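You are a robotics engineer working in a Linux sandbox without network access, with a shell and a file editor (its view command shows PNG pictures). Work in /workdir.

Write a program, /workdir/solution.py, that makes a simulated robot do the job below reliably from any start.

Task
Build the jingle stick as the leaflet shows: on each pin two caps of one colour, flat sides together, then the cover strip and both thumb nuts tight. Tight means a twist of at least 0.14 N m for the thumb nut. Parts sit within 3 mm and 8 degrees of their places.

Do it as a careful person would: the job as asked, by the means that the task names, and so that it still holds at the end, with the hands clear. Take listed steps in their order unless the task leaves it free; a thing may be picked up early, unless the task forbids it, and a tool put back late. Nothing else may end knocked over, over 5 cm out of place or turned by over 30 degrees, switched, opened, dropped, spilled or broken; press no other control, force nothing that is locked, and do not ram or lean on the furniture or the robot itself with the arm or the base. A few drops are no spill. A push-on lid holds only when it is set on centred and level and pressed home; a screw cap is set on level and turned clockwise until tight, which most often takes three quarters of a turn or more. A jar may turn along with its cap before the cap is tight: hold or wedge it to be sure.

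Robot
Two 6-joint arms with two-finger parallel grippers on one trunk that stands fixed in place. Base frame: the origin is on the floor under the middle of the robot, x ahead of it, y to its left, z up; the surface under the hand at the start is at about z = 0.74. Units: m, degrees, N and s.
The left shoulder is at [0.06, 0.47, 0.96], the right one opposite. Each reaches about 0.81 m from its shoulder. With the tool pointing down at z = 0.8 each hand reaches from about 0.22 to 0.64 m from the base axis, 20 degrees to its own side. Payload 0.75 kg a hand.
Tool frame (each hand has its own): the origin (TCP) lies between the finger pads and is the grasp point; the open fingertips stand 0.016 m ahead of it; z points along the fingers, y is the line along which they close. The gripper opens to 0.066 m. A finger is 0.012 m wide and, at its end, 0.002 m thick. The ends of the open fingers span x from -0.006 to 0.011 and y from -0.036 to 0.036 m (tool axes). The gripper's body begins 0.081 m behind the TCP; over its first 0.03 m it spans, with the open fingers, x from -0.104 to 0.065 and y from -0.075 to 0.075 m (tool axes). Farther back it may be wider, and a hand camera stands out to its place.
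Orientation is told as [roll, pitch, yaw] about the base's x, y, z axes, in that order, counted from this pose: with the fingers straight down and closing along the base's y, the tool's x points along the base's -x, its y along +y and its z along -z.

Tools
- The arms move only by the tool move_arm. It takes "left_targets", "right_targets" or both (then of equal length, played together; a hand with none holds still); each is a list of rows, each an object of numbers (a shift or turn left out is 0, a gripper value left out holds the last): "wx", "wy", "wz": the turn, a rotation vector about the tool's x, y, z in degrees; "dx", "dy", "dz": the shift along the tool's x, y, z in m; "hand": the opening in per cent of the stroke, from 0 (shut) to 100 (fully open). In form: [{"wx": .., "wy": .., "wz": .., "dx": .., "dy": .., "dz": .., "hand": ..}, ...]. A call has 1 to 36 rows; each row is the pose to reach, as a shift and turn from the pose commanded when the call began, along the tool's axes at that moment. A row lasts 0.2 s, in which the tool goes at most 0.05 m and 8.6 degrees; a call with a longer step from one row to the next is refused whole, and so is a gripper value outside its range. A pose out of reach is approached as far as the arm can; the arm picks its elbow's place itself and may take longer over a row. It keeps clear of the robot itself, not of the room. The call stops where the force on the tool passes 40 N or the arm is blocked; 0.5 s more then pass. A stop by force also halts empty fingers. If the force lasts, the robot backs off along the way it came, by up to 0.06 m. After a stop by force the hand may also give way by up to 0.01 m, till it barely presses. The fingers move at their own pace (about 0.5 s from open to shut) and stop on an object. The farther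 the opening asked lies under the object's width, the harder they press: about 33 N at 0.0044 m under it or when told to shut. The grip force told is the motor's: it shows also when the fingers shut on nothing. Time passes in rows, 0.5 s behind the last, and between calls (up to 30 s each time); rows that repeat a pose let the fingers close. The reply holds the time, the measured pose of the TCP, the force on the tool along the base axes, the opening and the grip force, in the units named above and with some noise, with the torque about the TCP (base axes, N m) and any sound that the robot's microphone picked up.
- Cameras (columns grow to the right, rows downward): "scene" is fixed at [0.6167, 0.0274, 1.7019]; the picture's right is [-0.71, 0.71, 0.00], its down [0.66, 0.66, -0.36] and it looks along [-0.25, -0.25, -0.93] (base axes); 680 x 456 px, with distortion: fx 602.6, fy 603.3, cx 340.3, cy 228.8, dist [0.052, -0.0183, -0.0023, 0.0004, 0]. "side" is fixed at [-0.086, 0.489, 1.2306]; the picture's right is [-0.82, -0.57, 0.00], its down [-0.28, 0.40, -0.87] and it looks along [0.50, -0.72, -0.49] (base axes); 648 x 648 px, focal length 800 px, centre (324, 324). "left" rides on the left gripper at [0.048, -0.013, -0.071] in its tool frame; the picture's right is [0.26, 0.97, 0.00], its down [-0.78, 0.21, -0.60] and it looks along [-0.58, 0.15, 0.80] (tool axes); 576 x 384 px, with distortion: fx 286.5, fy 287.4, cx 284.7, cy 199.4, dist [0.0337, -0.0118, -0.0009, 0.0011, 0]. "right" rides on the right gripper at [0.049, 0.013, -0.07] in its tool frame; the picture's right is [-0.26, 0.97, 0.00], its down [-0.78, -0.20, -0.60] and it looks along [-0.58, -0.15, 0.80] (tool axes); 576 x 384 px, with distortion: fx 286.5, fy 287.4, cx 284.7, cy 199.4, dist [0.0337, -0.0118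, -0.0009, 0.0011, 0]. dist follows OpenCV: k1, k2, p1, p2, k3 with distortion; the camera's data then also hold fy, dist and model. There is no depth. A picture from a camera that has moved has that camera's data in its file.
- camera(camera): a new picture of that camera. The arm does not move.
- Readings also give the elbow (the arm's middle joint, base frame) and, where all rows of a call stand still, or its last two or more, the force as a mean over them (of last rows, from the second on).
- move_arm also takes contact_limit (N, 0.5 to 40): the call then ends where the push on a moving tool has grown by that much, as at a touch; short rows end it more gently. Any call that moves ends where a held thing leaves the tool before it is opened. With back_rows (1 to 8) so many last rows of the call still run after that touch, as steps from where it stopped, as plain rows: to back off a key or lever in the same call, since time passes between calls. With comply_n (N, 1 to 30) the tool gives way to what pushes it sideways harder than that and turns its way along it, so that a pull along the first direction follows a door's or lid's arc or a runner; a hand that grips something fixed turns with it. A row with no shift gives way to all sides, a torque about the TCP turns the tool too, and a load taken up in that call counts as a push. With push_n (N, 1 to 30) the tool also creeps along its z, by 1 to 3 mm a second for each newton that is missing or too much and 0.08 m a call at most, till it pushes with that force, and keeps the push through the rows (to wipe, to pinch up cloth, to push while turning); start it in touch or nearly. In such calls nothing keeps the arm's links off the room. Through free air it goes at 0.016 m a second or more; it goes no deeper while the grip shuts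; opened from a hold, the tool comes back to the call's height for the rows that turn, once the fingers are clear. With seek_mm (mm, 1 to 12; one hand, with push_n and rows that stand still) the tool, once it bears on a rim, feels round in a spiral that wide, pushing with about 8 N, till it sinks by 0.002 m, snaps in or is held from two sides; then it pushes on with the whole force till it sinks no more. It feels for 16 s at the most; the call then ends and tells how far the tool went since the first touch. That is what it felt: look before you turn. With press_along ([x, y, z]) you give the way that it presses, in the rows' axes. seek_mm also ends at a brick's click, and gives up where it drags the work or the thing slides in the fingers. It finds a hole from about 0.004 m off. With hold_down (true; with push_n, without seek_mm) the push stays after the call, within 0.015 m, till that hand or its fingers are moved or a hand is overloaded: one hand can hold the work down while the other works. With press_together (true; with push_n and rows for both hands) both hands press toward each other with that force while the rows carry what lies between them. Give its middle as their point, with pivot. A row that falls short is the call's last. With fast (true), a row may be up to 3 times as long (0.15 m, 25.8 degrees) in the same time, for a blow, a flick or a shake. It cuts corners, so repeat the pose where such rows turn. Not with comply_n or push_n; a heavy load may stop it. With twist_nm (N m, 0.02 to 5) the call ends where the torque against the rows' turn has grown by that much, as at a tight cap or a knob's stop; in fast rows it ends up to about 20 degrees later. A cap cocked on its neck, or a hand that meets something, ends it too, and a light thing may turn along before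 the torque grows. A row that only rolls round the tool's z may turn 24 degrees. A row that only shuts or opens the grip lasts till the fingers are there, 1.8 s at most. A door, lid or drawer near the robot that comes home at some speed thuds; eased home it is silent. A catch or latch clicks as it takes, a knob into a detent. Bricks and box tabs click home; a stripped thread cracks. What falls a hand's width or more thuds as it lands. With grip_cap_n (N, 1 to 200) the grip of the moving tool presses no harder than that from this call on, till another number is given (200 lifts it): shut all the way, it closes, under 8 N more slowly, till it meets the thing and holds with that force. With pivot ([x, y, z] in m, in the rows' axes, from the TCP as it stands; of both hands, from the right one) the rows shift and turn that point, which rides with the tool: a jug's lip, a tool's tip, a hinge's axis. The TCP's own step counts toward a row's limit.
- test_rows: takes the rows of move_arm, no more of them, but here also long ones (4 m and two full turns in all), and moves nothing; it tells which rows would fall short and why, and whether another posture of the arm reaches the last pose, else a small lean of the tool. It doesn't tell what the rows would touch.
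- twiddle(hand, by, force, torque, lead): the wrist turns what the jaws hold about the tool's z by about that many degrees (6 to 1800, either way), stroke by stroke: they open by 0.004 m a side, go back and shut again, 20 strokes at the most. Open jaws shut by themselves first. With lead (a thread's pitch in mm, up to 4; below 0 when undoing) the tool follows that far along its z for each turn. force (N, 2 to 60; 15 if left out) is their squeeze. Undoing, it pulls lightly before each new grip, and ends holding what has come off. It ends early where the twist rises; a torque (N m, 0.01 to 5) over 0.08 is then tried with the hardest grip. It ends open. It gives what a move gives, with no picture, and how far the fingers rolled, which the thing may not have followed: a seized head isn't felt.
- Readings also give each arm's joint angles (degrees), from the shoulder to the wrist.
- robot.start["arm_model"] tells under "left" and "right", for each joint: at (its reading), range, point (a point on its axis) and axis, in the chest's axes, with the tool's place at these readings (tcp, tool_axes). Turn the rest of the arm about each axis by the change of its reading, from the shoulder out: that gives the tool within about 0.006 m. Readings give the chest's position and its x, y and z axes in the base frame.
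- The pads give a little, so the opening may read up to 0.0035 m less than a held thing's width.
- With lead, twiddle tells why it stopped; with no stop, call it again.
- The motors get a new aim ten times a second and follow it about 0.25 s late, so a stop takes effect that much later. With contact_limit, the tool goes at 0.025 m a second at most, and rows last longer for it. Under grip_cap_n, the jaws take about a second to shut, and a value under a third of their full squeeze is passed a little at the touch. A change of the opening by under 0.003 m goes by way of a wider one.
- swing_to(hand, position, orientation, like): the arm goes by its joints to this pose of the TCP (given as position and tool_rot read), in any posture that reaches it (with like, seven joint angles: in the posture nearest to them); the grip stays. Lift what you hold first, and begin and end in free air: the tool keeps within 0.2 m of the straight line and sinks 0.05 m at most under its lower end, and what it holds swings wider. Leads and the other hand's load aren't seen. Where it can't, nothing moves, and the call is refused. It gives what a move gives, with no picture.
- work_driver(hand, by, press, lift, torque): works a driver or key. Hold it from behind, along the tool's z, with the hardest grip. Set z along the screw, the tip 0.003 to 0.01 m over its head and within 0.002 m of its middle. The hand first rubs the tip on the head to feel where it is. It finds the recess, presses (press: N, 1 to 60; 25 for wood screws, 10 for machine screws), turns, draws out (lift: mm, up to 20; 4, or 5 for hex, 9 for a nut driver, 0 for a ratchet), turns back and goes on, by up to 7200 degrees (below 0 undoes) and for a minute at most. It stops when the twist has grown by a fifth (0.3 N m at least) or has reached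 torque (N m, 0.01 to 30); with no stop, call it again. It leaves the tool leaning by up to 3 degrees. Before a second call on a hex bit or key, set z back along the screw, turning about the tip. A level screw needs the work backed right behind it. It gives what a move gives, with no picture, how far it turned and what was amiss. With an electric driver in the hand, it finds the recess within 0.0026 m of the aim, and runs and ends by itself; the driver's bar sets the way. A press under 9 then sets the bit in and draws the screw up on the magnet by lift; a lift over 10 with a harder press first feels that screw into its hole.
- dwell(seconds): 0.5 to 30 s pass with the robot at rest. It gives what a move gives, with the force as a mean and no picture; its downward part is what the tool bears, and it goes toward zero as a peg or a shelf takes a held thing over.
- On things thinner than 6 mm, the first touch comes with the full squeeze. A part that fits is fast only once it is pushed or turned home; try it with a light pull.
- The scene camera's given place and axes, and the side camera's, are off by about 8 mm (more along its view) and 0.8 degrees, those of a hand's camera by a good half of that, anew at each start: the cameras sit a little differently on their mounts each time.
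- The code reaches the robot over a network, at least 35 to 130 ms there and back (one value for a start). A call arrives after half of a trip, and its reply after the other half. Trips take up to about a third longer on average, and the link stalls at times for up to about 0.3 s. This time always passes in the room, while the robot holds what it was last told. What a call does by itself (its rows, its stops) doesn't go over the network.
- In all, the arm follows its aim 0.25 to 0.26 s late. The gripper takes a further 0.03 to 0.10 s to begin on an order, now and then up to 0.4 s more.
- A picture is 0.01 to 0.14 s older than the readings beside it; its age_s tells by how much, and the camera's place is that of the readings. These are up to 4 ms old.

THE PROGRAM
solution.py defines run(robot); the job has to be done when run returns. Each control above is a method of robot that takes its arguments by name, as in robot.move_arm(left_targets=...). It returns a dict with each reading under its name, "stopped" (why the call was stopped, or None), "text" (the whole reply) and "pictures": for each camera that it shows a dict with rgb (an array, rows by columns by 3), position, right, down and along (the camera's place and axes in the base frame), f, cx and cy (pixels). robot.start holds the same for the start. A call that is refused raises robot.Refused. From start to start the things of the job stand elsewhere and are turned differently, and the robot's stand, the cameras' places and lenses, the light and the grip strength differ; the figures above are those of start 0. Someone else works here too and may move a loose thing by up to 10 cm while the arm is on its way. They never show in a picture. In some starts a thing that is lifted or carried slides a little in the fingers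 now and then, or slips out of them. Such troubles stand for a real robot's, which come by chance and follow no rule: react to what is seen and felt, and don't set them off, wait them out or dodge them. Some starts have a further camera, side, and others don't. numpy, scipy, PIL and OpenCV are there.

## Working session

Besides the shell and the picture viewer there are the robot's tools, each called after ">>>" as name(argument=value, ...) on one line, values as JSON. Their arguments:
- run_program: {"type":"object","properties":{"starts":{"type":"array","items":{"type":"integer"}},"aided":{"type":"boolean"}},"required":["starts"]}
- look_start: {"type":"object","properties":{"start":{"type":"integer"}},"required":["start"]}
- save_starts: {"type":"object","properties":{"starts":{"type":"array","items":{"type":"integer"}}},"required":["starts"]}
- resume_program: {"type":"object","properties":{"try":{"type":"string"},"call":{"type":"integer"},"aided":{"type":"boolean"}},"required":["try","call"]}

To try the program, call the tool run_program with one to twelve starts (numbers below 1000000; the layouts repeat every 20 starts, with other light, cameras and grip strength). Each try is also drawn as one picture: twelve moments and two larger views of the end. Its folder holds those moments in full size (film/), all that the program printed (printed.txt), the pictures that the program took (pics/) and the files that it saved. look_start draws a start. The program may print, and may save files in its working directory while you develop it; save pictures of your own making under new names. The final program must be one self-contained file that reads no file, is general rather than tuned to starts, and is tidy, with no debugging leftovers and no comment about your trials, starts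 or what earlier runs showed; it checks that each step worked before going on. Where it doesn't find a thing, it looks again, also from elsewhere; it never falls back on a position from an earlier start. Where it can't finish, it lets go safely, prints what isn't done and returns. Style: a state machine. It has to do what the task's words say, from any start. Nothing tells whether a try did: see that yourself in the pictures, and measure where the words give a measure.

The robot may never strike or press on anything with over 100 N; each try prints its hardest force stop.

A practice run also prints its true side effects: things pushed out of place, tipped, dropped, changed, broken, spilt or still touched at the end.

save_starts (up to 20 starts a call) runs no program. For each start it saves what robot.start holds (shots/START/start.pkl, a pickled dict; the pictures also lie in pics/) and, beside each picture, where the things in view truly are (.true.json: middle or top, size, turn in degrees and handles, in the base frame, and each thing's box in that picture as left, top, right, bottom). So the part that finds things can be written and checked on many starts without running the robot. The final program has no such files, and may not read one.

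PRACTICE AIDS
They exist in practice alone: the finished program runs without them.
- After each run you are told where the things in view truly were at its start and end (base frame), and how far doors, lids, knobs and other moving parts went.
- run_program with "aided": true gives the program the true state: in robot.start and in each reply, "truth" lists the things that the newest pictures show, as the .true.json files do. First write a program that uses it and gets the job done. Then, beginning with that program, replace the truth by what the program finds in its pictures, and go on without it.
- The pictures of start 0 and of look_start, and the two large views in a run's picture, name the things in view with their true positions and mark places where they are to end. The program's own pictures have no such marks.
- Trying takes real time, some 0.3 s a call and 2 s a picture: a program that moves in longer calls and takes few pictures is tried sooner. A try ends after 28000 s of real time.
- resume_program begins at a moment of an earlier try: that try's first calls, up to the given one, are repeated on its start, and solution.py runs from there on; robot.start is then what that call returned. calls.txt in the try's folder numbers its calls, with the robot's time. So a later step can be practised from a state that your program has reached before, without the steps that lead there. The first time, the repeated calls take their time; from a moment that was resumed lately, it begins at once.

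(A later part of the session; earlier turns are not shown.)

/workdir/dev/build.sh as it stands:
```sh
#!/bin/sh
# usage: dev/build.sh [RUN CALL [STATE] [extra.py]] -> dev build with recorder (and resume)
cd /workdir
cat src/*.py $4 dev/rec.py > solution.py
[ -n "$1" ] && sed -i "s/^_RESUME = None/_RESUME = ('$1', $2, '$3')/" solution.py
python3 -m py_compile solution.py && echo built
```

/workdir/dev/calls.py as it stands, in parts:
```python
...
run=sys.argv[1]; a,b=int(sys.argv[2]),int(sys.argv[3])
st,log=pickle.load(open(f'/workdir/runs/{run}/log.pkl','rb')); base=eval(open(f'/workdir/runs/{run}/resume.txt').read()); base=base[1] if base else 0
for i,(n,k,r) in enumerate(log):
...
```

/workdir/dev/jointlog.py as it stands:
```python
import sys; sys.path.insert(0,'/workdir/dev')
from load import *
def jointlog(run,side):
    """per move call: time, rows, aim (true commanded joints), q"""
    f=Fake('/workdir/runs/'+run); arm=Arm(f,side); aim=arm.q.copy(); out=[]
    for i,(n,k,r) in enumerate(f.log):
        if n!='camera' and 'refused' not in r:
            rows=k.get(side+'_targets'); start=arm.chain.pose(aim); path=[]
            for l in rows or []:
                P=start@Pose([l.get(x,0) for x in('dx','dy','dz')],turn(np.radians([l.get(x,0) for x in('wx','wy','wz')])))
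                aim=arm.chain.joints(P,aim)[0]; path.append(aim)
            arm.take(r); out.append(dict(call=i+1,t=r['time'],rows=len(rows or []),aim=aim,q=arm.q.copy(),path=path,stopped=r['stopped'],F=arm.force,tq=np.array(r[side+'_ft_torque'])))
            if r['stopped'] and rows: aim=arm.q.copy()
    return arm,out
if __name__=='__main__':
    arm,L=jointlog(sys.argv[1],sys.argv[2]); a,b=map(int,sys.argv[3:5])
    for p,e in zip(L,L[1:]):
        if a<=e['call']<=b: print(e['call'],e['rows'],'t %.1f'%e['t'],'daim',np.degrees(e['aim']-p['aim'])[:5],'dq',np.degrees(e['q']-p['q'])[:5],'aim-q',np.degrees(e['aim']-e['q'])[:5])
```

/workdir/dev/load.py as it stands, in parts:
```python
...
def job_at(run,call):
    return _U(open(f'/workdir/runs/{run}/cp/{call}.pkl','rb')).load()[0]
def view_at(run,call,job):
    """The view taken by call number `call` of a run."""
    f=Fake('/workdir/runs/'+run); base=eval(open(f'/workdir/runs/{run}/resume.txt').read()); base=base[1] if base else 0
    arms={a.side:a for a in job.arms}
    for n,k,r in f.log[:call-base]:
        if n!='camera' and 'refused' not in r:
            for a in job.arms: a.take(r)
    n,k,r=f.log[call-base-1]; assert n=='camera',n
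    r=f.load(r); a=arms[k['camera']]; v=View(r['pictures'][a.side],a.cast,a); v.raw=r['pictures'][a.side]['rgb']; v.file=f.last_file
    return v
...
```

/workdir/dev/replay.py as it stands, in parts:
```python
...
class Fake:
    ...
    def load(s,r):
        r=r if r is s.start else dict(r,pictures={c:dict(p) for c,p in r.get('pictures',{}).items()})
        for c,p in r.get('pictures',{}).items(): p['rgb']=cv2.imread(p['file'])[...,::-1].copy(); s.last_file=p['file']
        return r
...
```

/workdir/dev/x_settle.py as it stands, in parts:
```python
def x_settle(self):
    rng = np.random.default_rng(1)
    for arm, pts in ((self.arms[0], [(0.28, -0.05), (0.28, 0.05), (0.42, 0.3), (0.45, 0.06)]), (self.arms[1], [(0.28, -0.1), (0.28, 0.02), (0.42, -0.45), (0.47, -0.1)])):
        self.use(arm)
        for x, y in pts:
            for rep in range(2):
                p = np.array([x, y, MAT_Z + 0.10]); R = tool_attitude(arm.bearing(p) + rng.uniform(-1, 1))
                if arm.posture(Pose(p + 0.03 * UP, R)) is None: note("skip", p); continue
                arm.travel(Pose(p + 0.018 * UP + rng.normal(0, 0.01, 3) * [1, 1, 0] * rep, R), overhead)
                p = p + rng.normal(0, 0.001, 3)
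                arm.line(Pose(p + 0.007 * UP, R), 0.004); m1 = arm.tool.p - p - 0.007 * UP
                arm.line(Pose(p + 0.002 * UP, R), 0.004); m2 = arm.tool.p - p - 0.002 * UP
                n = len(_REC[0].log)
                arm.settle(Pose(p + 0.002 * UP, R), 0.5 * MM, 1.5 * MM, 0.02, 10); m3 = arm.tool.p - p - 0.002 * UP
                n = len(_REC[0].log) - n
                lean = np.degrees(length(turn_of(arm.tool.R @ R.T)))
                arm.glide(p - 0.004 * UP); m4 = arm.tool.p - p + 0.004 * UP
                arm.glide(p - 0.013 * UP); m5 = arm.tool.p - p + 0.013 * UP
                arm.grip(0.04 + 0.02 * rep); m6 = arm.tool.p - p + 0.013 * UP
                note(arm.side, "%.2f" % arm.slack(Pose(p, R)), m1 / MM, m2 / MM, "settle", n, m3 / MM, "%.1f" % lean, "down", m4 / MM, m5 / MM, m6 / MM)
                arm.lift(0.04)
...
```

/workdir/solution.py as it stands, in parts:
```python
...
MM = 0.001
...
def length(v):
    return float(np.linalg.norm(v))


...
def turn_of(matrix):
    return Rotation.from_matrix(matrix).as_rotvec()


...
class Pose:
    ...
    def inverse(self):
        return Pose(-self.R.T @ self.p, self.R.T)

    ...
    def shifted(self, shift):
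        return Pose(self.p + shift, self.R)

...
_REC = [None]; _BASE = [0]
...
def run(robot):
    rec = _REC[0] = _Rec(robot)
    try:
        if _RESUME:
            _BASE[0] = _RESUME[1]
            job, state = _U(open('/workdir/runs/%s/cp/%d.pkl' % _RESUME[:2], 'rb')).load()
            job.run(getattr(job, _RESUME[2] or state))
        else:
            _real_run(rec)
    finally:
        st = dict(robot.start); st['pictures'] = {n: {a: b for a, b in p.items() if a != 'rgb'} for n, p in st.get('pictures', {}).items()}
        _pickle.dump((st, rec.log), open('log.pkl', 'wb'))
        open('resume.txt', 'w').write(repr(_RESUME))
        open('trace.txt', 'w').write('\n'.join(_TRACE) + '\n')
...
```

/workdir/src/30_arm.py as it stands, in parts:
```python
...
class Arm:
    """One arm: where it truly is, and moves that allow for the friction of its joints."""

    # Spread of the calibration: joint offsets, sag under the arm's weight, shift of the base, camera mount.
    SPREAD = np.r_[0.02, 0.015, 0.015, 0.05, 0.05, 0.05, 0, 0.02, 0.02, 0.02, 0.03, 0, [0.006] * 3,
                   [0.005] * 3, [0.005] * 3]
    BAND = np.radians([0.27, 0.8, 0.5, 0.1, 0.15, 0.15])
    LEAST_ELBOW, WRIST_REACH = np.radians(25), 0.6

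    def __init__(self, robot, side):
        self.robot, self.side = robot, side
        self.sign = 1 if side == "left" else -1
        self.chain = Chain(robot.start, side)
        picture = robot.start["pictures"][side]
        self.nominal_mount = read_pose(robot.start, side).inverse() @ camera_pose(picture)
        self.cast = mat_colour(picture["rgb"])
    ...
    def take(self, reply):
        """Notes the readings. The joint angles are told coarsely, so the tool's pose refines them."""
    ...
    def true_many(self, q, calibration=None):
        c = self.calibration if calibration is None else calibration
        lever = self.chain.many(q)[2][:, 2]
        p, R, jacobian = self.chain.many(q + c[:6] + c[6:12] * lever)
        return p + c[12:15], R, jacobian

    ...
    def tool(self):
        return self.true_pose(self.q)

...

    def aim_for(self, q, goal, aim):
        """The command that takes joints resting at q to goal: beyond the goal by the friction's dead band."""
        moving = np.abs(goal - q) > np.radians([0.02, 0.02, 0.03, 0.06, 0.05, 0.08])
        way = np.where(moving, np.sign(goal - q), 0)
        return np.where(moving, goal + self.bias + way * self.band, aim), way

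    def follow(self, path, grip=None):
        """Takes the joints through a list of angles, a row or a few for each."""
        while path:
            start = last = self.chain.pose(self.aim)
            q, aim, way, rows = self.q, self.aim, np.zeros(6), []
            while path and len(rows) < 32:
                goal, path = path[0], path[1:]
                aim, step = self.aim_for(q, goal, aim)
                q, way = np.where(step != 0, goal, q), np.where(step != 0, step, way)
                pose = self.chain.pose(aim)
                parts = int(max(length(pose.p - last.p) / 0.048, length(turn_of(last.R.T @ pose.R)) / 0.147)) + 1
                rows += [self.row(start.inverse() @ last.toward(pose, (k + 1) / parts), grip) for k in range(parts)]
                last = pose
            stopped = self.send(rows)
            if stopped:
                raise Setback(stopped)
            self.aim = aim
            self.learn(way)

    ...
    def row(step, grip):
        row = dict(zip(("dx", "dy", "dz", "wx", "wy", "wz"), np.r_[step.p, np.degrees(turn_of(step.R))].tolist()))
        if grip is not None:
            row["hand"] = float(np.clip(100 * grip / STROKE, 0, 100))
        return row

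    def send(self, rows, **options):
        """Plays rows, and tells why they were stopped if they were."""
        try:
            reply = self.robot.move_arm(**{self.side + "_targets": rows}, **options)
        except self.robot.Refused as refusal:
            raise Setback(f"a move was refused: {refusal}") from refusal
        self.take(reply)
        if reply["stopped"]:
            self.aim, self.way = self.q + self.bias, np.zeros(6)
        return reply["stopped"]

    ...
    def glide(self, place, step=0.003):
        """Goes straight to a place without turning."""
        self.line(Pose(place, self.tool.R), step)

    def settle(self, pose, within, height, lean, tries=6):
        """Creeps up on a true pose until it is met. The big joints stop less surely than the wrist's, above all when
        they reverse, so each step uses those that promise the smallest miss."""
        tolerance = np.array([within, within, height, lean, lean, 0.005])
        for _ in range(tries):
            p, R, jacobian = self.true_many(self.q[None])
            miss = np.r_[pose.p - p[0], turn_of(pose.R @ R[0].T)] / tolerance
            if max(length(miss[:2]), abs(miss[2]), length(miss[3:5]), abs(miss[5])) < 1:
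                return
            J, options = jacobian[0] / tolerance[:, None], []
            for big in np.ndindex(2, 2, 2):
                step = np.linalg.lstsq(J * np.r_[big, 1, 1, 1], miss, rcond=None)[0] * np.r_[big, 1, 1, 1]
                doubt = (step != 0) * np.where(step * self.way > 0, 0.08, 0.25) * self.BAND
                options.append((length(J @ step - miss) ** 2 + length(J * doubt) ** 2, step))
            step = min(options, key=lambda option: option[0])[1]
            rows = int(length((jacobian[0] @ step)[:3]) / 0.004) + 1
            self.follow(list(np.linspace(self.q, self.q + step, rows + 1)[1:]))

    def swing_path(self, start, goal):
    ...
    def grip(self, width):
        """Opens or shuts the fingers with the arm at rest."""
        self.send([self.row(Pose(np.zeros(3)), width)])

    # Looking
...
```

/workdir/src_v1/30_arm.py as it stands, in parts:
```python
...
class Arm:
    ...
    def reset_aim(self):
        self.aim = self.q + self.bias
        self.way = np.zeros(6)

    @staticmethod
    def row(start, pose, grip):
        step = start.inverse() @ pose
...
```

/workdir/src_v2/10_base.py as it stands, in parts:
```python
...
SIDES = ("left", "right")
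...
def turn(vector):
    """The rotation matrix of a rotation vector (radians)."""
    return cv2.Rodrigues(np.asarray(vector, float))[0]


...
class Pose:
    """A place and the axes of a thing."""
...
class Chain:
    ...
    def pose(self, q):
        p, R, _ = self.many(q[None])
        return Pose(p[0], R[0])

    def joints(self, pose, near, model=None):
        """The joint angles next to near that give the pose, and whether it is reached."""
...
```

>>> resume_program(try="016_start1", call=72)

```text
start 1: the program ran to its end; ended at 363 s after 203 calls; force stops 0; side effects: none; picture: runs/018_start1/film.png
truly, at the start (base frame, m): jingle paddle middle [0.434, -0.201, 0.772], turned -91.0 degrees; blue jingle cap middle [0.354, 0.042, 0.76], turned 89.0 degrees; blue jingle cap middle [0.419, -0.474, 0.76], turned 89.0 degrees; yellow jingle cap middle [0.43, 0.111, 0.76], turned 89.0 degrees; yellow jingle cap middle [0.346, -0.348, 0.76], turned 89.0 degrees; green jingle cap middle [0.345, -0.413, 0.76], turned 89.0 degrees; green jingle cap middle [0.355, 0.112, 0.76], turned 89.0 degrees; red jingle cap middle [0.344, -0.478, 0.76], turned 89.0 degrees; red jingle cap middle [0.429, 0.041, 0.76], turned 89.0 degrees; cover strip middle [0.345, -0.143, 0.76], turned -91.0 degrees; thumb nut middle [0.507, -0.069, 0.754], turned 84.0 degrees; thumb nut middle [0.488, -0.318, 0.754], turned -164.0 degrees; jingle stick project board middle [0.39, -0.174, 0.751], turned -91.0 degrees; jingle stick leaflet middle [0.712, -0.118, 0.873], turned -102.0 degrees; teal t-shirt middle [0.609, -0.678, 0.776], its own corners (two of the hem, then the upper outer ends) [[0.605, -0.599, 0.745], [0.613, -0.671, 0.745], [0.511,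 -0.727, 0.745], [0.686, -0.623, 0.745]], the middle of its top edge [0.586, -0.762, 0.749], 20% lying open; shirt basket middle [0.6, -0.675, 0.765], turned -180.0 degrees
truly, at the end (base frame, m): jingle paddle middle [0.278, -0.169, 0.772], turned -91.0 degrees; blue jingle cap middle [0.354, 0.042, 0.76], turned 89.0 degrees; blue jingle cap middle [0.419, -0.474, 0.76], turned 89.0 degrees; yellow jingle cap middle [0.43, 0.111, 0.76], turned 89.0 degrees; yellow jingle cap middle [0.346, -0.348, 0.76], turned 89.0 degrees; green jingle cap middle [0.345, -0.413, 0.76], turned 89.0 degrees; green jingle cap middle [0.355, 0.112, 0.76], turned 89.0 degrees; red jingle cap middle [0.344, -0.478, 0.76], turned 89.0 degrees; red jingle cap middle [0.429, 0.041, 0.76], turned 89.0 degrees; cover strip middle [0.345, -0.143, 0.76], turned -91.0 degrees; thumb nut middle [0.507, -0.069, 0.754], turned 84.0 degrees; thumb nut middle [0.488, -0.318, 0.754], turned -164.0 degrees; jingle stick project board middle [0.39, -0.174, 0.751], turned -91.0 degrees; jingle stick leaflet middle [0.712, -0.118, 0.873], turned -102.0 degrees
```

```bash
cd /workdir; cat runs/018_start1/trace.txt
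```

```text
72 == x_settle blue cap the lower blue cap
87 left 0.03 [1.28 -1.47 -0.68] [0.27 0.56 -0.09] settle 8 [-0.21 0.13 -0.59] 0.4 down [0.37 -0.83 1.51] [-0.24 0.48 -1.09] [-1.24 3.39 -5.10]
104 left 0.03 [2.54 1.21 2.24] [1.04 -0.88 2.74] settle 10 [1.33 -1.78 0.24] 0.6 down [0.13 1.34 -0.27] [-0.68 3.26 -4.17] [-0.78 2.85 -4.77]
117 left 0.12 [-1.60 1.81 -0.72] [1.10 -2.49 2.58] settle 6 [0.19 -0.37 -0.13] 0.7 down [-0.11 0.35 -0.83] [0.18 0.37 -0.14] [-0.03 1.07 -1.63]
134 left 0.12 [1.01 1.63 -1.39] [0.50 -0.15 0.42] settle 10 [0.10 -0.46 0.13] 1.5 down [0.79 -1.16 0.13] [0.49 -0.54 0.43] [0.18 0.08 -1.67]
148 left 0.19 [-1.42 -0.20 -1.12] [0.37 -0.50 0.27] settle 7 [0.25 0.31 0.26] 0.6 down [0.16 0.51 0.16] [-0.06 0.33 0.05] [-1.59 1.14 -1.64]
164 left 0.19 [-0.61 -0.14 -0.61] [0.27 -0.72 0.49] settle 9 [-0.31 0.17 1.11] 0.7 down [-1.04 -0.61 -1.50] [-0.17 1.30 -0.50] [-0.06 1.20 -1.40]
181 left 0.03 [0.81 -0.12 -0.81] [0.43 0.56 0.58] settle 10 [-1.00 0.20 -1.02] 0.9 down [1.31 1.89 0.17] [1.38 2.31 0.06] [0.29 1.60 -2.93]
195 left 0.03 [-1.66 -1.21 -0.75] [0.26 0.88 1.45] settle 7 [-0.15 -0.10 -0.35] 0.5 down [-0.27 1.51 -0.36] [2.24 -0.89 1.15] [2.51 -1.66 1.15]
204 right 0.16 [1.16 -0.20 -0.28] [0.99 0.59 0.28] settle 1 [-0.12 -0.14 -0.74] 0.3 down [-0.15 -0.34 0.34] [-0.21 -0.42 -0.09] [-0.33 -1.27 -1.82]
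211 right 0.16 [1.26 -1.02 -0.04] [-0.09 0.41 0.16] settle 0 [-0.09 0.41 0.16] 0.2 down [-1.04 0.48 -0.78] [0.30 0.60 0.49] [-0.00 -0.30 -0.82]
220 right 0.05 [-0.29 -1.12 -2.40] [0.96 0.62 -0.97] settle 2 [-0.43 0.03 -0.78] 0.3 down [0.16 -0.17 1.73] [0.41 -0.10 0.11] [-0.09 -0.49 -1.90]
232 right 0.06 [0.26 1.64 3.79] [0.35 -1.13 -0.69] settle 5 [-0.04 0.32 -0.04] 0.4 down [0.12 0.52 -0.74] [0.59 0.54 1.75] [0.59 0.21 0.34]
240 right 0.23 [-1.36 1.76 -0.99] [-0.56 1.02 -0.38] settle 1 [0.14 0.05 -0.75] 0.3 down [-0.76 -0.31 -0.48] [-0.18 -0.13 -0.23] [-0.08 0.18 -0.82]
251 right 0.23 [0.29 -0.22 1.02] [0.25 0.11 0.18] settle 4 [0.26 0.15 -1.42] 0.1 down [-1.94 -0.23 -1.14] [1.12 -0.24 0.63] [1.22 -0.64 0.63]
261 right 0.04 [1.37 -2.83 -1.98] [1.71 -0.21 0.11] settle 3 [-0.29 -0.13 -1.12] 0.1 down [0.11 -0.10 1.40] [0.57 0.52 2.68] [-0.16 0.58 -0.03]
274 right 0.04 [1.03 -0.46 1.89] [-0.13 0.71 -0.55] settle 6 [-0.08 0.23 0.37] 0.3 down [0.57 0.04 1.09] [0.26 -0.35 0.38] [-0.64 -0.95 -1.93]
```

```bash
cd /workdir; sed -i 's/def jointlog(run,side):/def jointlog(run,side,pre=None):/' dev/jointlog.py; python3 - <<'EOF'
import sys; sys.path.insert(0,'/workdir/dev')
from load import *
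def jl(run,side):
    st,log=pickle.load(open(f'/workdir/runs/{run}/log.pkl','rb')); base=eval(open(f'/workdir/runs/{run}/resume.txt').read())
    job=job_at(base[0],base[1]); arm=job.arms[SIDES.index(side)]; aim=arm.aim.copy(); out=[]
    for i,(n,k,r) in enumerate(log):
        if n=='move_arm':
            rows=k.get(side+'_targets'); start=arm.chain.pose(aim); path=[]
            for l in rows or []:
                P=start@Pose([l.get(x,0) for x in('dx','dy','dz')],turn(np.radians([l.get(x,0) for x in('wx','wy','wz')])))
                aim=arm.chain.joints(P,aim)[0]; path.append(aim)
            arm.take(r); out.append(dict(call=i+1+base[1],t=r['time'],rows=len(rows or []),aim=aim,q=arm.q.copy(),hand=rows and rows[-1].get('hand')))
    return out
L=jl('018_start1','left')
for p,e in zip(L,L[1:]):
    if e['call']<135: print(e['call'],e['rows'],'dt %.1f'%(e['t']-p['t']),'daim',np.degrees(e['aim']-p['aim'])[:5],'dq',np.degrees(e['q']-p['q'])[:5],'aim-q',np.degrees(e['aim']-e['q'])[:5],'G' if e['hand'] else '')
EOF
```

```text
74 22 dt 5.1 daim [ 74.33  62.85 -65.37  -0.86   3.23] dq [ 75.18  62.22 -65.56  -2.49   3.64] aim-q [-0.12  0.36 -0.48  0.2   0.02] 
75 4 dt 1.4 daim [-1.22  0.42  2.12  1.28 -2.54] dq [-1.05  0.67  1.15  1.25 -2.46] aim-q [-0.29  0.1   0.49  0.23 -0.06] 
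76 2 dt 1.0 daim [ 0.   -0.    0.8   0.15 -0.54] dq [-0.01  0.24  0.39  0.05  0.02] aim-q [-0.29 -0.14  0.9   0.33 -0.62] 
77 1 dt 0.8 daim [ 0.   -0.    0.    0.11 -0.01] dq [-0.   -0.    0.02 -0.   -0.  ] aim-q [-0.28 -0.14  0.88  0.44 -0.63] 
78 1 dt 0.8 daim [-0.   -0.   -0.    0.12 -0.12] dq [-0.    0.02  0.07  0.38 -0.43] aim-q [-0.28 -0.16  0.82  0.18 -0.32] 
79 1 dt 0.7 daim [-0.   -0.    0.   -0.54  0.48] dq [-0.02  0.02  0.04 -0.42  0.61] aim-q [-0.26 -0.18  0.78  0.06 -0.45] 
80 1 dt 0.8 daim [ 0.   -0.    0.    0.55 -0.68] dq [-0.01  0.01  0.    0.42 -0.76] aim-q [-0.25 -0.19  0.77  0.2  -0.38] 
81 1 dt 0.8 daim [ 0.   -0.    0.   -0.39  0.42] dq [ 0.01  0.01  0.1  -0.39 -0.04] aim-q [-0.26 -0.19  0.67  0.2   0.08] 
82 1 dt 0.8 daim [ 0.   -0.    0.    0.42  0.15] dq [-0.01  0.04  0.13  0.34  0.91] aim-q [-0.25 -0.23  0.54  0.28 -0.67] 
83 2 dt 1.0 daim [ 0.    0.   -0.99 -0.26 -0.32] dq [-0.04  0.06 -0.49  0.05 -0.65] aim-q [-0.21 -0.29  0.04 -0.03 -0.34] 
84 1 dt 0.8 daim [ 0.    0.   -0.16  0.    0.64] dq [ 0.02 -0.01 -0.04 -0.03  0.44] aim-q [-0.23 -0.28 -0.08 -0.   -0.14] 
85 2 dt 1.0 daim [-0.    0.8   1.1   0.   -0.88] dq [-0.03  0.26  0.26  0.05 -0.8 ] aim-q [-0.2   0.26  0.76 -0.05 -0.23] 
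86 4 dt 1.4 daim [-0.    0.36  1.31 -0.   -1.71] dq [ 0.02  0.44  1.43 -0.05 -1.72] aim-q [-0.22  0.18  0.65  0.01 -0.21] 
87 1 dt 1.0 daim [0. 0. 0. 0. 0.] dq [-0.02  0.41 -0.    0.    0.62] aim-q [-0.2  -0.23  0.65  0.01 -0.83] G
88 7 dt 2.0 daim [ 0.   -2.92 -4.29 -0.    6.51] dq [-0.   -1.65 -3.3   0.05  5.66] aim-q [-0.19 -1.5  -0.33 -0.05  0.03] 
89 2 dt 1.0 daim [-0.36 -0.99  2.14 -0.24 -2.43] dq [-0.28 -0.85  0.81 -0.37 -1.99] aim-q [-0.27 -1.65  0.99  0.08 -0.42] 
90 4 dt 1.4 daim [ 0.69  2.32  0.35  0.28 -1.33] dq [ 0.21  0.83  0.28  0.   -1.1 ] aim-q [ 0.21 -0.16  1.06  0.36 -0.65] 
91 2 dt 1.0 daim [ 0.23  0.42  0.55  0.1  -0.93] dq [ 0.24  0.29  0.32 -0.04 -0.94] aim-q [ 0.2  -0.03  1.28  0.5  -0.64] 
92 1 dt 0.8 daim [-0.   -0.    0.48  0.15 -0.31] dq [-0.    0.1   0.46  0.38 -0.23] aim-q [ 0.21 -0.12  1.31  0.27 -0.72] 
93 1 dt 0.8 daim [-0.   -0.   -0.   -0.38 -0.04] dq [ 0.01  0.02  0.51 -0.   -0.46] aim-q [ 0.19 -0.14  0.79 -0.11 -0.3 ] 
94 1 dt 0.8 daim [ 0.   -0.   -1.09 -0.21  0.74] dq [ 0.   -0.02 -0.12 -0.47  0.44] aim-q [ 0.19 -0.12 -0.17  0.15 -0.  ] 
95 1 dt 0.7 daim [ 0.    0.   -0.46  0.47  0.1 ] dq [ 0.   -0.01 -0.69  0.36  0.47] aim-q [ 0.19 -0.12  0.06  0.26 -0.37] 
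96 1 dt 1.0 daim [-0.    0.17  0.   -0.37 -0.37] dq [ 0.03  0.06 -0.07 -0.38 -0.46] aim-q [ 0.16 -0.01  0.13  0.27 -0.28] 
97 1 dt 0.9 daim [-0.    0.07  0.    0.33  0.53] dq [ 0.    0.06 -0.07  0.37  0.65] aim-q [ 0.15  0.01  0.2   0.22 -0.4 ] 
98 1 dt 0.9 daim [-0.   -0.    0.   -0.34 -0.3 ] dq [-0.02  0.03 -0.04 -0.37 -0.74] aim-q [ 0.17 -0.02  0.23  0.25  0.04] 
99 1 dt 0.8 daim [ 0.   -0.    0.    0.3   0.59] dq [ 0.02  0.1  -0.1   0.35  1.12] aim-q [ 0.15 -0.11  0.34  0.2  -0.49] 
100 1 dt 0.8 daim [-0.   -0.    0.   -0.26 -0.48] dq [-0.01 -0.01  0.02  0.02 -0.39] aim-q [ 0.16 -0.1   0.32 -0.08 -0.59] 
101 1 dt 0.8 daim [ 0.   -0.    0.   -0.18 -0.09] dq [ 0.   -0.01  0.   -0.36 -0.71] aim-q [ 0.16 -0.09  0.32  0.1   0.03] 
102 3 dt 1.1 daim [ 0.08 -1.5   2.5  -0.   -1.59] dq [ 0.   -0.01  1.29 -0.04 -0.69] aim-q [ 0.23 -1.57  1.53  0.14 -0.86] 
103 3 dt 1.2 daim [ 0.06  2.28  0.    0.   -0.74] dq [-0.01  0.65  1.27  0.04 -1.49] aim-q [ 0.31  0.05  0.26  0.1  -0.11] 
104 1 dt 1.0 daim [0. 0. 0. 0. 0.] dq [ 0.02  0.07 -0.01  0.01 -0.13] aim-q [ 0.28 -0.01  0.27  0.09  0.01] G
105 7 dt 2.0 daim [ 0.   -3.6  -3.49 -0.    5.65] dq [ 0.04 -2.   -3.11 -0.03  5.8 ] aim-q [ 0.24 -1.61 -0.11  0.12 -0.13] 
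106 4 dt 1.4 daim [ -5.03 -19.71  37.19   0.34 -17.48] dq [ -4.54 -20.17  36.36   0.14 -17.41] aim-q [-0.25 -1.15  0.72  0.32 -0.2 ] 
107 4 dt 1.4 daim [-0.13  2.74  0.32  0.08 -1.6 ] dq [-0.03  1.18  0.72 -0.   -1.58] aim-q [-0.35  0.41  0.31  0.4  -0.23] 
108 2 dt 1.0 daim [-0.09  0.59 -1.21  0.1  -0.75] dq [-0.13  0.49 -0.49  0.2  -0.89] aim-q [-0.32  0.51 -0.41  0.31 -0.09] 
109 1 dt 0.8 daim [-0.    0.28  0.    0.    0.7 ] dq [-0.04  0.32 -0.06 -0.05  0.34] aim-q [-0.27  0.47 -0.34  0.36  0.27] 
110 1 dt 1.0 daim [-0.   -0.    0.    0.08  0.34] dq [-0.08  0.17 -0.24  0.43  0.83] aim-q [-0.2   0.3  -0.11 -0.   -0.22] 
111 1 dt 0.8 daim [-0.   -0.    0.   -0.22 -0.26] dq [-0.02  0.02 -0.03 -0.26 -0.29] aim-q [-0.18  0.28 -0.07  0.03 -0.19] 
112 1 dt 0.7 daim [-0.   -0.    0.    0.3   0.31] dq [-0.01 -0.   -0.02 -0.09  0.3 ] aim-q [-0.17  0.28 -0.06  0.43 -0.18] 
113 1 dt 0.8 daim [-0.   -0.    0.    0.28 -0.22] dq [-0.02  0.01  0.02  0.6  -0.14] aim-q [-0.15  0.27 -0.08  0.1  -0.26] 
114 1 dt 0.8 daim [-0.  -0.   0.  -0.4  0. ] dq [ 0.02 -0.   -0.02 -0.3  -0.09] aim-q [-0.17  0.27 -0.06  0.01 -0.17] 
115 2 dt 1.0 daim [-0.    0.65  1.15  0.   -1.  ] dq [-0.01  0.47  0.61 -0.   -1.08] aim-q [-0.17  0.46  0.48  0.01 -0.09] 
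116 3 dt 1.2 daim [-0.    0.82  0.32 -0.   -1.16] dq [-0.03  0.78  0.39  0.01 -1.19] aim-q [-0.13  0.5   0.4  -0.   -0.06] 
117 1 dt 1.0 daim [0. 0. 0. 0. 0.] dq [-0.02  0.17  0.03  0.02  0.05] aim-q [-0.11  0.33  0.38 -0.02 -0.12] G
118 7 dt 2.0 daim [ 0.   -4.82 -3.4  -0.    6.03] dq [ 0.03 -3.5  -2.42 -0.19  5.74] aim-q [-0.14 -0.99 -0.6   0.17  0.18] 
119 1 dt 0.8 daim [-2.06 -0.13  2.87 -0.42 -2.47] dq [-2.1  -0.05  1.63 -0.2  -2.05] aim-q [-0.09 -1.07  0.64 -0.04 -0.23] 
120 6 dt 1.8 daim [ 2.72  2.76  0.35 -0.   -1.68] dq [ 2.23  1.43  0.31 -0.1  -1.43] aim-q [ 0.4   0.26  0.68  0.06 -0.48] 
121 2 dt 1.0 daim [ 0.16  0.25  0.34 -0.   -0.95] dq [ 0.14  0.13  0.46  0.02 -1.23] aim-q [ 0.42  0.38  0.56  0.03 -0.2 ] 
122 1 dt 0.8 daim [-0.   -0.    0.    0.24  0.27] dq [ 0.09 -0.03  0.36  0.04 -0.18] aim-q [0.33 0.42 0.21 0.23 0.25] 
123 1 dt 0.8 daim [-0.   -0.    0.   -0.36 -0.6 ] dq [ 0.03  0.18  0.03 -0.02  0.  ] aim-q [ 0.31  0.24  0.17 -0.11 -0.36] 
124 1 dt 0.8 daim [ 0.   -1.66  0.   -0.19 -0.25] dq [-0.04 -0.17 -0.07 -0.12 -0.44] aim-q [ 0.35 -1.25  0.24 -0.17 -0.17] 
125 1 dt 0.8 daim [ 0.   -0.09 -0.    0.    0.58] dq [ 0.04 -0.4   0.02 -0.05  0.02] aim-q [ 0.31 -0.94  0.23 -0.13  0.39] 
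126 1 dt 0.7 daim [ 0.    0.    0.81 -0.   -0.81] dq [-0.03 -0.19  0.9   0.01 -0.63] aim-q [ 0.33 -0.75  0.14 -0.14  0.21] 
127 1 dt 0.8 daim [-0.   -0.    0.   -0.   -0.42] dq [-0.   -0.02  0.04  0.02 -0.08] aim-q [ 0.34 -0.73  0.1  -0.16 -0.14] 
128 1 dt 0.8 daim [-0.   -0.    0.   -0.   -0.31] dq [ 0.04 -0.   -0.01 -0.27 -0.4 ] aim-q [ 0.29 -0.73  0.11  0.11 -0.05] 
129 1 dt 0.8 daim [ 0.   -0.    0.    0.14 -0.  ] dq [-0.   -0.02  0.01  0.12 -0.03] aim-q [ 0.29 -0.71  0.1   0.13 -0.02] 
130 1 dt 0.8 daim [-0.   -0.    0.    0.    0.38] dq [ 0.01 -0.03  0.04  0.06  0.43] aim-q [ 0.29 -0.68  0.06  0.07 -0.07] 
131 1 dt 0.8 daim [-0.   -0.    0.   -0.   -0.66] dq [ 0.01  0.   -0.04 -0.03 -0.51] aim-q [ 0.27 -0.68  0.1   0.1  -0.21] 
132 3 dt 1.2 daim [-0.    1.66  0.61  0.   -0.97] dq [ 0.    0.69  0.08 -0.11 -0.79] aim-q [ 0.27  0.29  0.63  0.21 -0.39] 
133 4 dt 1.4 daim [ 0.16  0.64  0.8  -0.   -1.47] dq [-0.02  0.66  0.73  0.03 -1.47] aim-q [ 0.45  0.28  0.69  0.17 -0.39] 
134 1 dt 1.0 daim [0. 0. 0. 0. 0.] dq [-0.01  0.03  0.42  0.02 -0.55] aim-q [0.46 0.25 0.28 0.15 0.16] G
```

```bash
cd /workdir
python3 - <<'EOF'
def sub(path, old, new, count=1):
    s=open(path).read(); assert s.count(old)>=1, (path, old); open(path,'w').write(s.replace(old,new,count))
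A='src/30_arm.py'
sub(A,'''    BAND = np.radians([0.27, 0.8, 0.5, 0.1, 0.15, 0.15])
''','''    # Friction: how far a moving joint trails its aim, how surely it stops, and the least step that a wrist joint makes.
    BAND = np.radians([0.27, 0.8, 0.5, 0.04, 0.06, 0.08])
    DOUBT = np.radians([0.08, 0.18, 0.25, 0.07, 0.1, 0.1])
    JUMP = np.radians([0.0, 0.0, 0.0, 0.5, 0.6, 0.5])
''')
sub(A,'''    def aim_for(self, q, goal, aim):
        """The command that takes joints resting at q to goal: beyond the goal by the friction's dead band."""
        moving = np.abs(goal - q) > np.radians([0.02, 0.02, 0.03, 0.06, 0.05, 0.08])
        way = np.where(moving, np.sign(goal - q), 0)
        return np.where(moving, goal + self.bias + way * self.band, aim), way

    def follow(self, path, grip=None):
        """Takes the joints through a list of angles, a row or a few for each."""
        while path:
            start = last = self.chain.pose(self.aim)
            q, aim, way, rows = self.q, self.aim, np.zeros(6), []
            while path and len(rows) < 32:
                goal, path = path[0], path[1:]
                aim, step = self.aim_for(q, goal, aim)
                q, way = np.where(step != 0, goal, q), np.where(step != 0, step, way)
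                pose = self.chain.pose(aim)
''','''    def follow(self, path, grip=None):
        """Takes the joints through a list of angles, a row or a few for each. A joint that moves is aimed beyond its goal
        by the friction's dead band; one that stays is aimed at the band's middle, so that it does not slip later."""
        while path:
            start = last = self.chain.pose(self.aim)
            q, way, rows = self.q, np.zeros(6), []
            while path and len(rows) < 32:
                goal, path = path[0], path[1:]
                moving = np.abs(goal - q) > np.radians([0.03, 0.02, 0.03, 0.06, 0.05, 0.08])
                q, way = np.where(moving, goal, q), np.where(moving, np.sign(goal - q), way)
                aim = q + self.bias + way * self.band
                pose = self.chain.pose(aim)
''')
sub(A,'''                doubt = (step != 0) * np.where(step * self.way > 0, 0.08, 0.25) * self.BAND
                options.append((length(J @ step - miss) ** 2 + length(J * doubt) ** 2, step))
            step = min(options, key=lambda option: option[0])[1]
            rows = int(length((jacobian[0] @ step)[:3]) / 0.004) + 1
            self.follow(list(np.linspace(self.q, self.q + step, rows + 1)[1:]))
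''','''                doubt = (step != 0) * np.where(step * self.way < 0, 1.5, 1.0) * self.DOUBT
                options.append((length(J @ step - miss) ** 2 + length(J * doubt) ** 2, step))
            step = min(options, key=lambda option: option[0])[1]
            step[np.linalg.norm(J * step, axis=0) < 0.4] = 0
            run_up = np.sign(step) * self.JUMP * (np.abs(step) < self.JUMP)
            rows = int(length((jacobian[0] @ step)[:3]) / 0.004) + 1
            self.follow([self.q - run_up] * 2 * int(run_up.any()) + list(np.linspace(self.q, self.q + step, rows + 1)[1:]))

    def thread(self, pose, within, lean, depth=0.003):
        """Passes down through a true pose more exactly than a straight move would: along the arc of the shoulder alone."""
        jacobian = self.true_many(self.q[None])[2][0]
        self.settle(pose.shifted(0.002 * jacobian[:3, 1] / jacobian[2, 1]), within, 1.2 * MM, lean, 10)
        dip = np.eye(6)[1] * (pose.p[2] - depth - self.tool.p[2]) / jacobian[2, 1]
        self.follow([self.q + dip / 2, self.q + dip])
''')
sub(A,'''        self.send([self.row(Pose(np.zeros(3)), width)])
''','''        aim = self.q + self.bias
        step = self.chain.pose(self.aim).inverse() @ self.chain.pose(aim)
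        if not self.send([self.row(step, None), self.row(step, width)]):
            self.aim = aim
''')
X='dev/x_settle.py'
s=open(X).read()
a=s.index('                n = len(_REC[0].log)\n'); b=s.index('                arm.glide(p - 0.013')
s=s[:a]+'''                n = len(_REC[0].log); seen = []
                take = arm.take
                arm.take = lambda r: (take(r), seen.append(arm.tool))
                seen.append(arm.tool)
                arm.thread(Pose(p, R), 0.5 * MM, 0.02); del arm.take
                a, b = seen[-2].p - p, seen[-1].p - p
                m3 = a + (b - a) * a[2] / (a[2] - b[2]); m4 = b
                n = len(_REC[0].log) - n - 1
                lean = np.degrees(length(turn_of(arm.tool.R @ R.T)))
'''+s[b:]
open(X,'w').write(s)
EOF
dev/build.sh 016_start1 72 x_settle dev/x_settle.py
sed -i 's/^            job.run(getattr/            for a in job.arms: a.band[3:] = Arm.BAND[3:]\n            job.run(getattr/' solution.py
```

```text
built
```

>>> resume_program(try="016_start1", call=72)

```text
start 1: the program ran to its end; ended at 384 s after 188 calls; force stops 0; side effects: none; picture: runs/019_start1/film.png
truly, at the start (base frame, m): jingle paddle middle [0.434, -0.201, 0.772], turned -91.0 degrees; blue jingle cap middle [0.354, 0.042, 0.76], turned 89.0 degrees; blue jingle cap middle [0.419, -0.474, 0.76], turned 89.0 degrees; yellow jingle cap middle [0.43, 0.111, 0.76], turned 89.0 degrees; yellow jingle cap middle [0.346, -0.348, 0.76], turned 89.0 degrees; green jingle cap middle [0.345, -0.413, 0.76], turned 89.0 degrees; green jingle cap middle [0.355, 0.112, 0.76], turned 89.0 degrees; red jingle cap middle [0.344, -0.478, 0.76], turned 89.0 degrees; red jingle cap middle [0.429, 0.041, 0.76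], turned 89.0 degrees; cover strip middle [0.345, -0.143, 0.76], turned -91.0 degrees; thumb nut middle [0.507, -0.069, 0.754], turned 84.0 degrees; thumb nut middle [0.488, -0.318, 0.754], turned -164.0 degrees; jingle stick project board middle [0.39, -0.174, 0.751], turned -91.0 degrees; jingle stick leaflet middle [0.712, -0.118, 0.873], turned -102.0 degrees; teal t-shirt middle [0.609, -0.678, 0.776], its own corners (two of the hem, then the upper outer ends) [[0.605, -0.599, 0.745], [0.613, -0.671, 0.745], [0.511, -0.727, 0.745], [0.686, -0.623, 0.745]], the middle of its top edge [0.586, -0.762, 0.749], 20% lying open; shirt basket middle [0.6, -0.675, 0.765], turned -180.0 degrees
truly, at the end (base frame, m): jingle paddle middle [0.278, -0.169, 0.772], turned -91.0 degrees; blue jingle cap middle [0.354, 0.042, 0.76], turned 89.0 degrees; blue jingle cap middle [0.419, -0.474, 0.76], turned 89.0 degrees; yellow jingle cap middle [0.43, 0.111, 0.76], turned 89.0 degrees; yellow jingle cap middle [0.346, -0.348, 0.76], turned 89.0 degrees; green jingle cap middle [0.345, -0.413, 0.76], turned 89.0 degrees; green jingle cap middle [0.355, 0.112, 0.76], turned 89.0 degrees; red jingle cap middle [0.344, -0.478, 0.76], turned 89.0 degrees; red jingle cap middle [0.429, 0.041, 0.76], turned 89.0 degrees; cover strip middle [0.345, -0.143, 0.76], turned -91.0 degrees; thumb nut middle [0.507, -0.069, 0.754], turned 84.0 degrees; jingle stick project board middle [0.39, -0.174, 0.751], turned -91.0 degrees; jingle stick leaflet middle [0.712, -0.118, 0.873], turned -102.0 degrees
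```

```bash
cd /workdir; cat runs/019_start1/trace.txt
```

```text
72 == x_settle blue cap the lower blue cap
79 left 0.03 [0.58 -1.59 2.42] [0.48 -0.05 0.11] settle 0 [0.57 0.08 0] 0.2 down [0.68 0.24 -2.69] [0.47 0.47 -2.69] [0.36 0.58 -3.19]
96 left 0.03 [3.14 0.42 4.44] [0.73 -1.08 1.34] settle 10 [-0.17 0.19 0] 0.5 down [-1.07 1.74 -2.97] [-0.87 1.44 0.53] [-0.88 1.34 0.43]
111 left 0.12 [-0.49 0.30 1.48] [0.09 1.34 -1.43] settle 8 [-0.04 -0.16 0] 0.6 down [-0.42 0.45 -2.73] [0.07 -0.24 0.05] [-0.72 0.46 -0.24]
121 left 0.12 [-0.09 0.43 -2.09] [-0.29 0.14 0.21] settle 3 [-0.14 0.14 0.00] 0.7 down [-0.50 0.76 -3.00] [0.30 -1.32 1.69] [-0.10 -0.82 1.59]
133 left 0.19 [-1.63 -1.80 -1.93] [-0.54 -0.19 -0.73] settle 5 [0.77 -0.20 0] 0.3 down [0.77 -0.10 -0.74] [-0.47 0.23 -0.94] [-0.58 0.13 -0.94]
144 left 0.19 [-0.41 -2.34 0.39] [-0.12 0.16 0.50] settle 4 [-0.12 -0.26 0] 0.7 down [-0.64 0.08 -2.92] [0.24 -0.01 0.57] [0.13 0.09 0.48]
159 left 0.03 [2.32 1.37 0.38] [0.70 0.89 -0.52] settle 8 [0.25 -0.34 0] 1.1 down [-0.51 -0.40 -3.24] [-0.11 -0.70 -0.53] [-0.63 -0.88 -2.03]
168 left 0.03 [-2.43 -0.13 -1.85] [0.45 -1.31 2.06] settle 2 [0.21 0.58 0] 0.6 down [0.15 1.20 -2.76] [0.24 1.79 -0.36] [0.82 2.42 -0.67]
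186 right 0.16 [0.95 0.39 0.91] [1.30 -0.55 -0.64] settle 10 [0.20 -1.41 0] 1.0 down [-0.49 -1.59 -2.51] [0.01 0.29 -0.57] [-0.68 -0.03 -0.87]
195 right 0.16 [0.96 -1.63 0.46] [0.90 0.10 0.06] settle 2 [-0.02 0.79 0] 0.1 down [-0.12 0.87 -1.78] [-0.32 0.31 -0.81] [-0.80 0.01 -0.82]
202 right 0.05 [-0.29 -0.51 -0.09] [0.08 0.22 -0.38] settle 0 [-0.06 0.08 0] 0.2 down [-0.13 -0.00 -0.89] [0.21 0.09 -0.91] [1.01 0.22 -1.09]
209 right 0.06 [0.88 1.19 4.42] [0.43 0.06 -0.30] settle 0 [0.37 0.24 0] 0.3 down [0.33 0.37 -1.20] [0.06 -0.74 -1.31] [-0.51 -2.24 -1.42]
222 right 0.23 [-0.70 2.27 -1.81] [0.86 0.84 1.02] settle 6 [-0.35 -0.14 0] 0.9 down [-1.25 0.01 -3.19] [0.09 0.61 0.36] [-0.63 1.08 0.33]
230 right 0.23 [0.27 -0.12 0.01] [-0.16 0.22 -0.03] settle 1 [-0.07 0.24 0] 0.7 down [-1.27 0.41 -2.86] [-0.03 0.70 0.48] [0.78 0.53 0.30]
242 right 0.04 [0.55 -2.95 -2.49] [1.90 -0.33 -0.72] settle 5 [-0.54 -0.76 0] 1.1 down [-1.79 -1.78 -2.77] [-0.32 -0.78 1.11] [0.66 -0.48 1.22]
259 right 0.04 [1.24 -2.07 1.49] [0.70 0.63 0.48] settle 10 [1.15 0.84 0] 0.1 down [0.97 0.93 -1.24] [-0.35 -0.76 -0.35] [-1.24 -1.38 -0.55]
```

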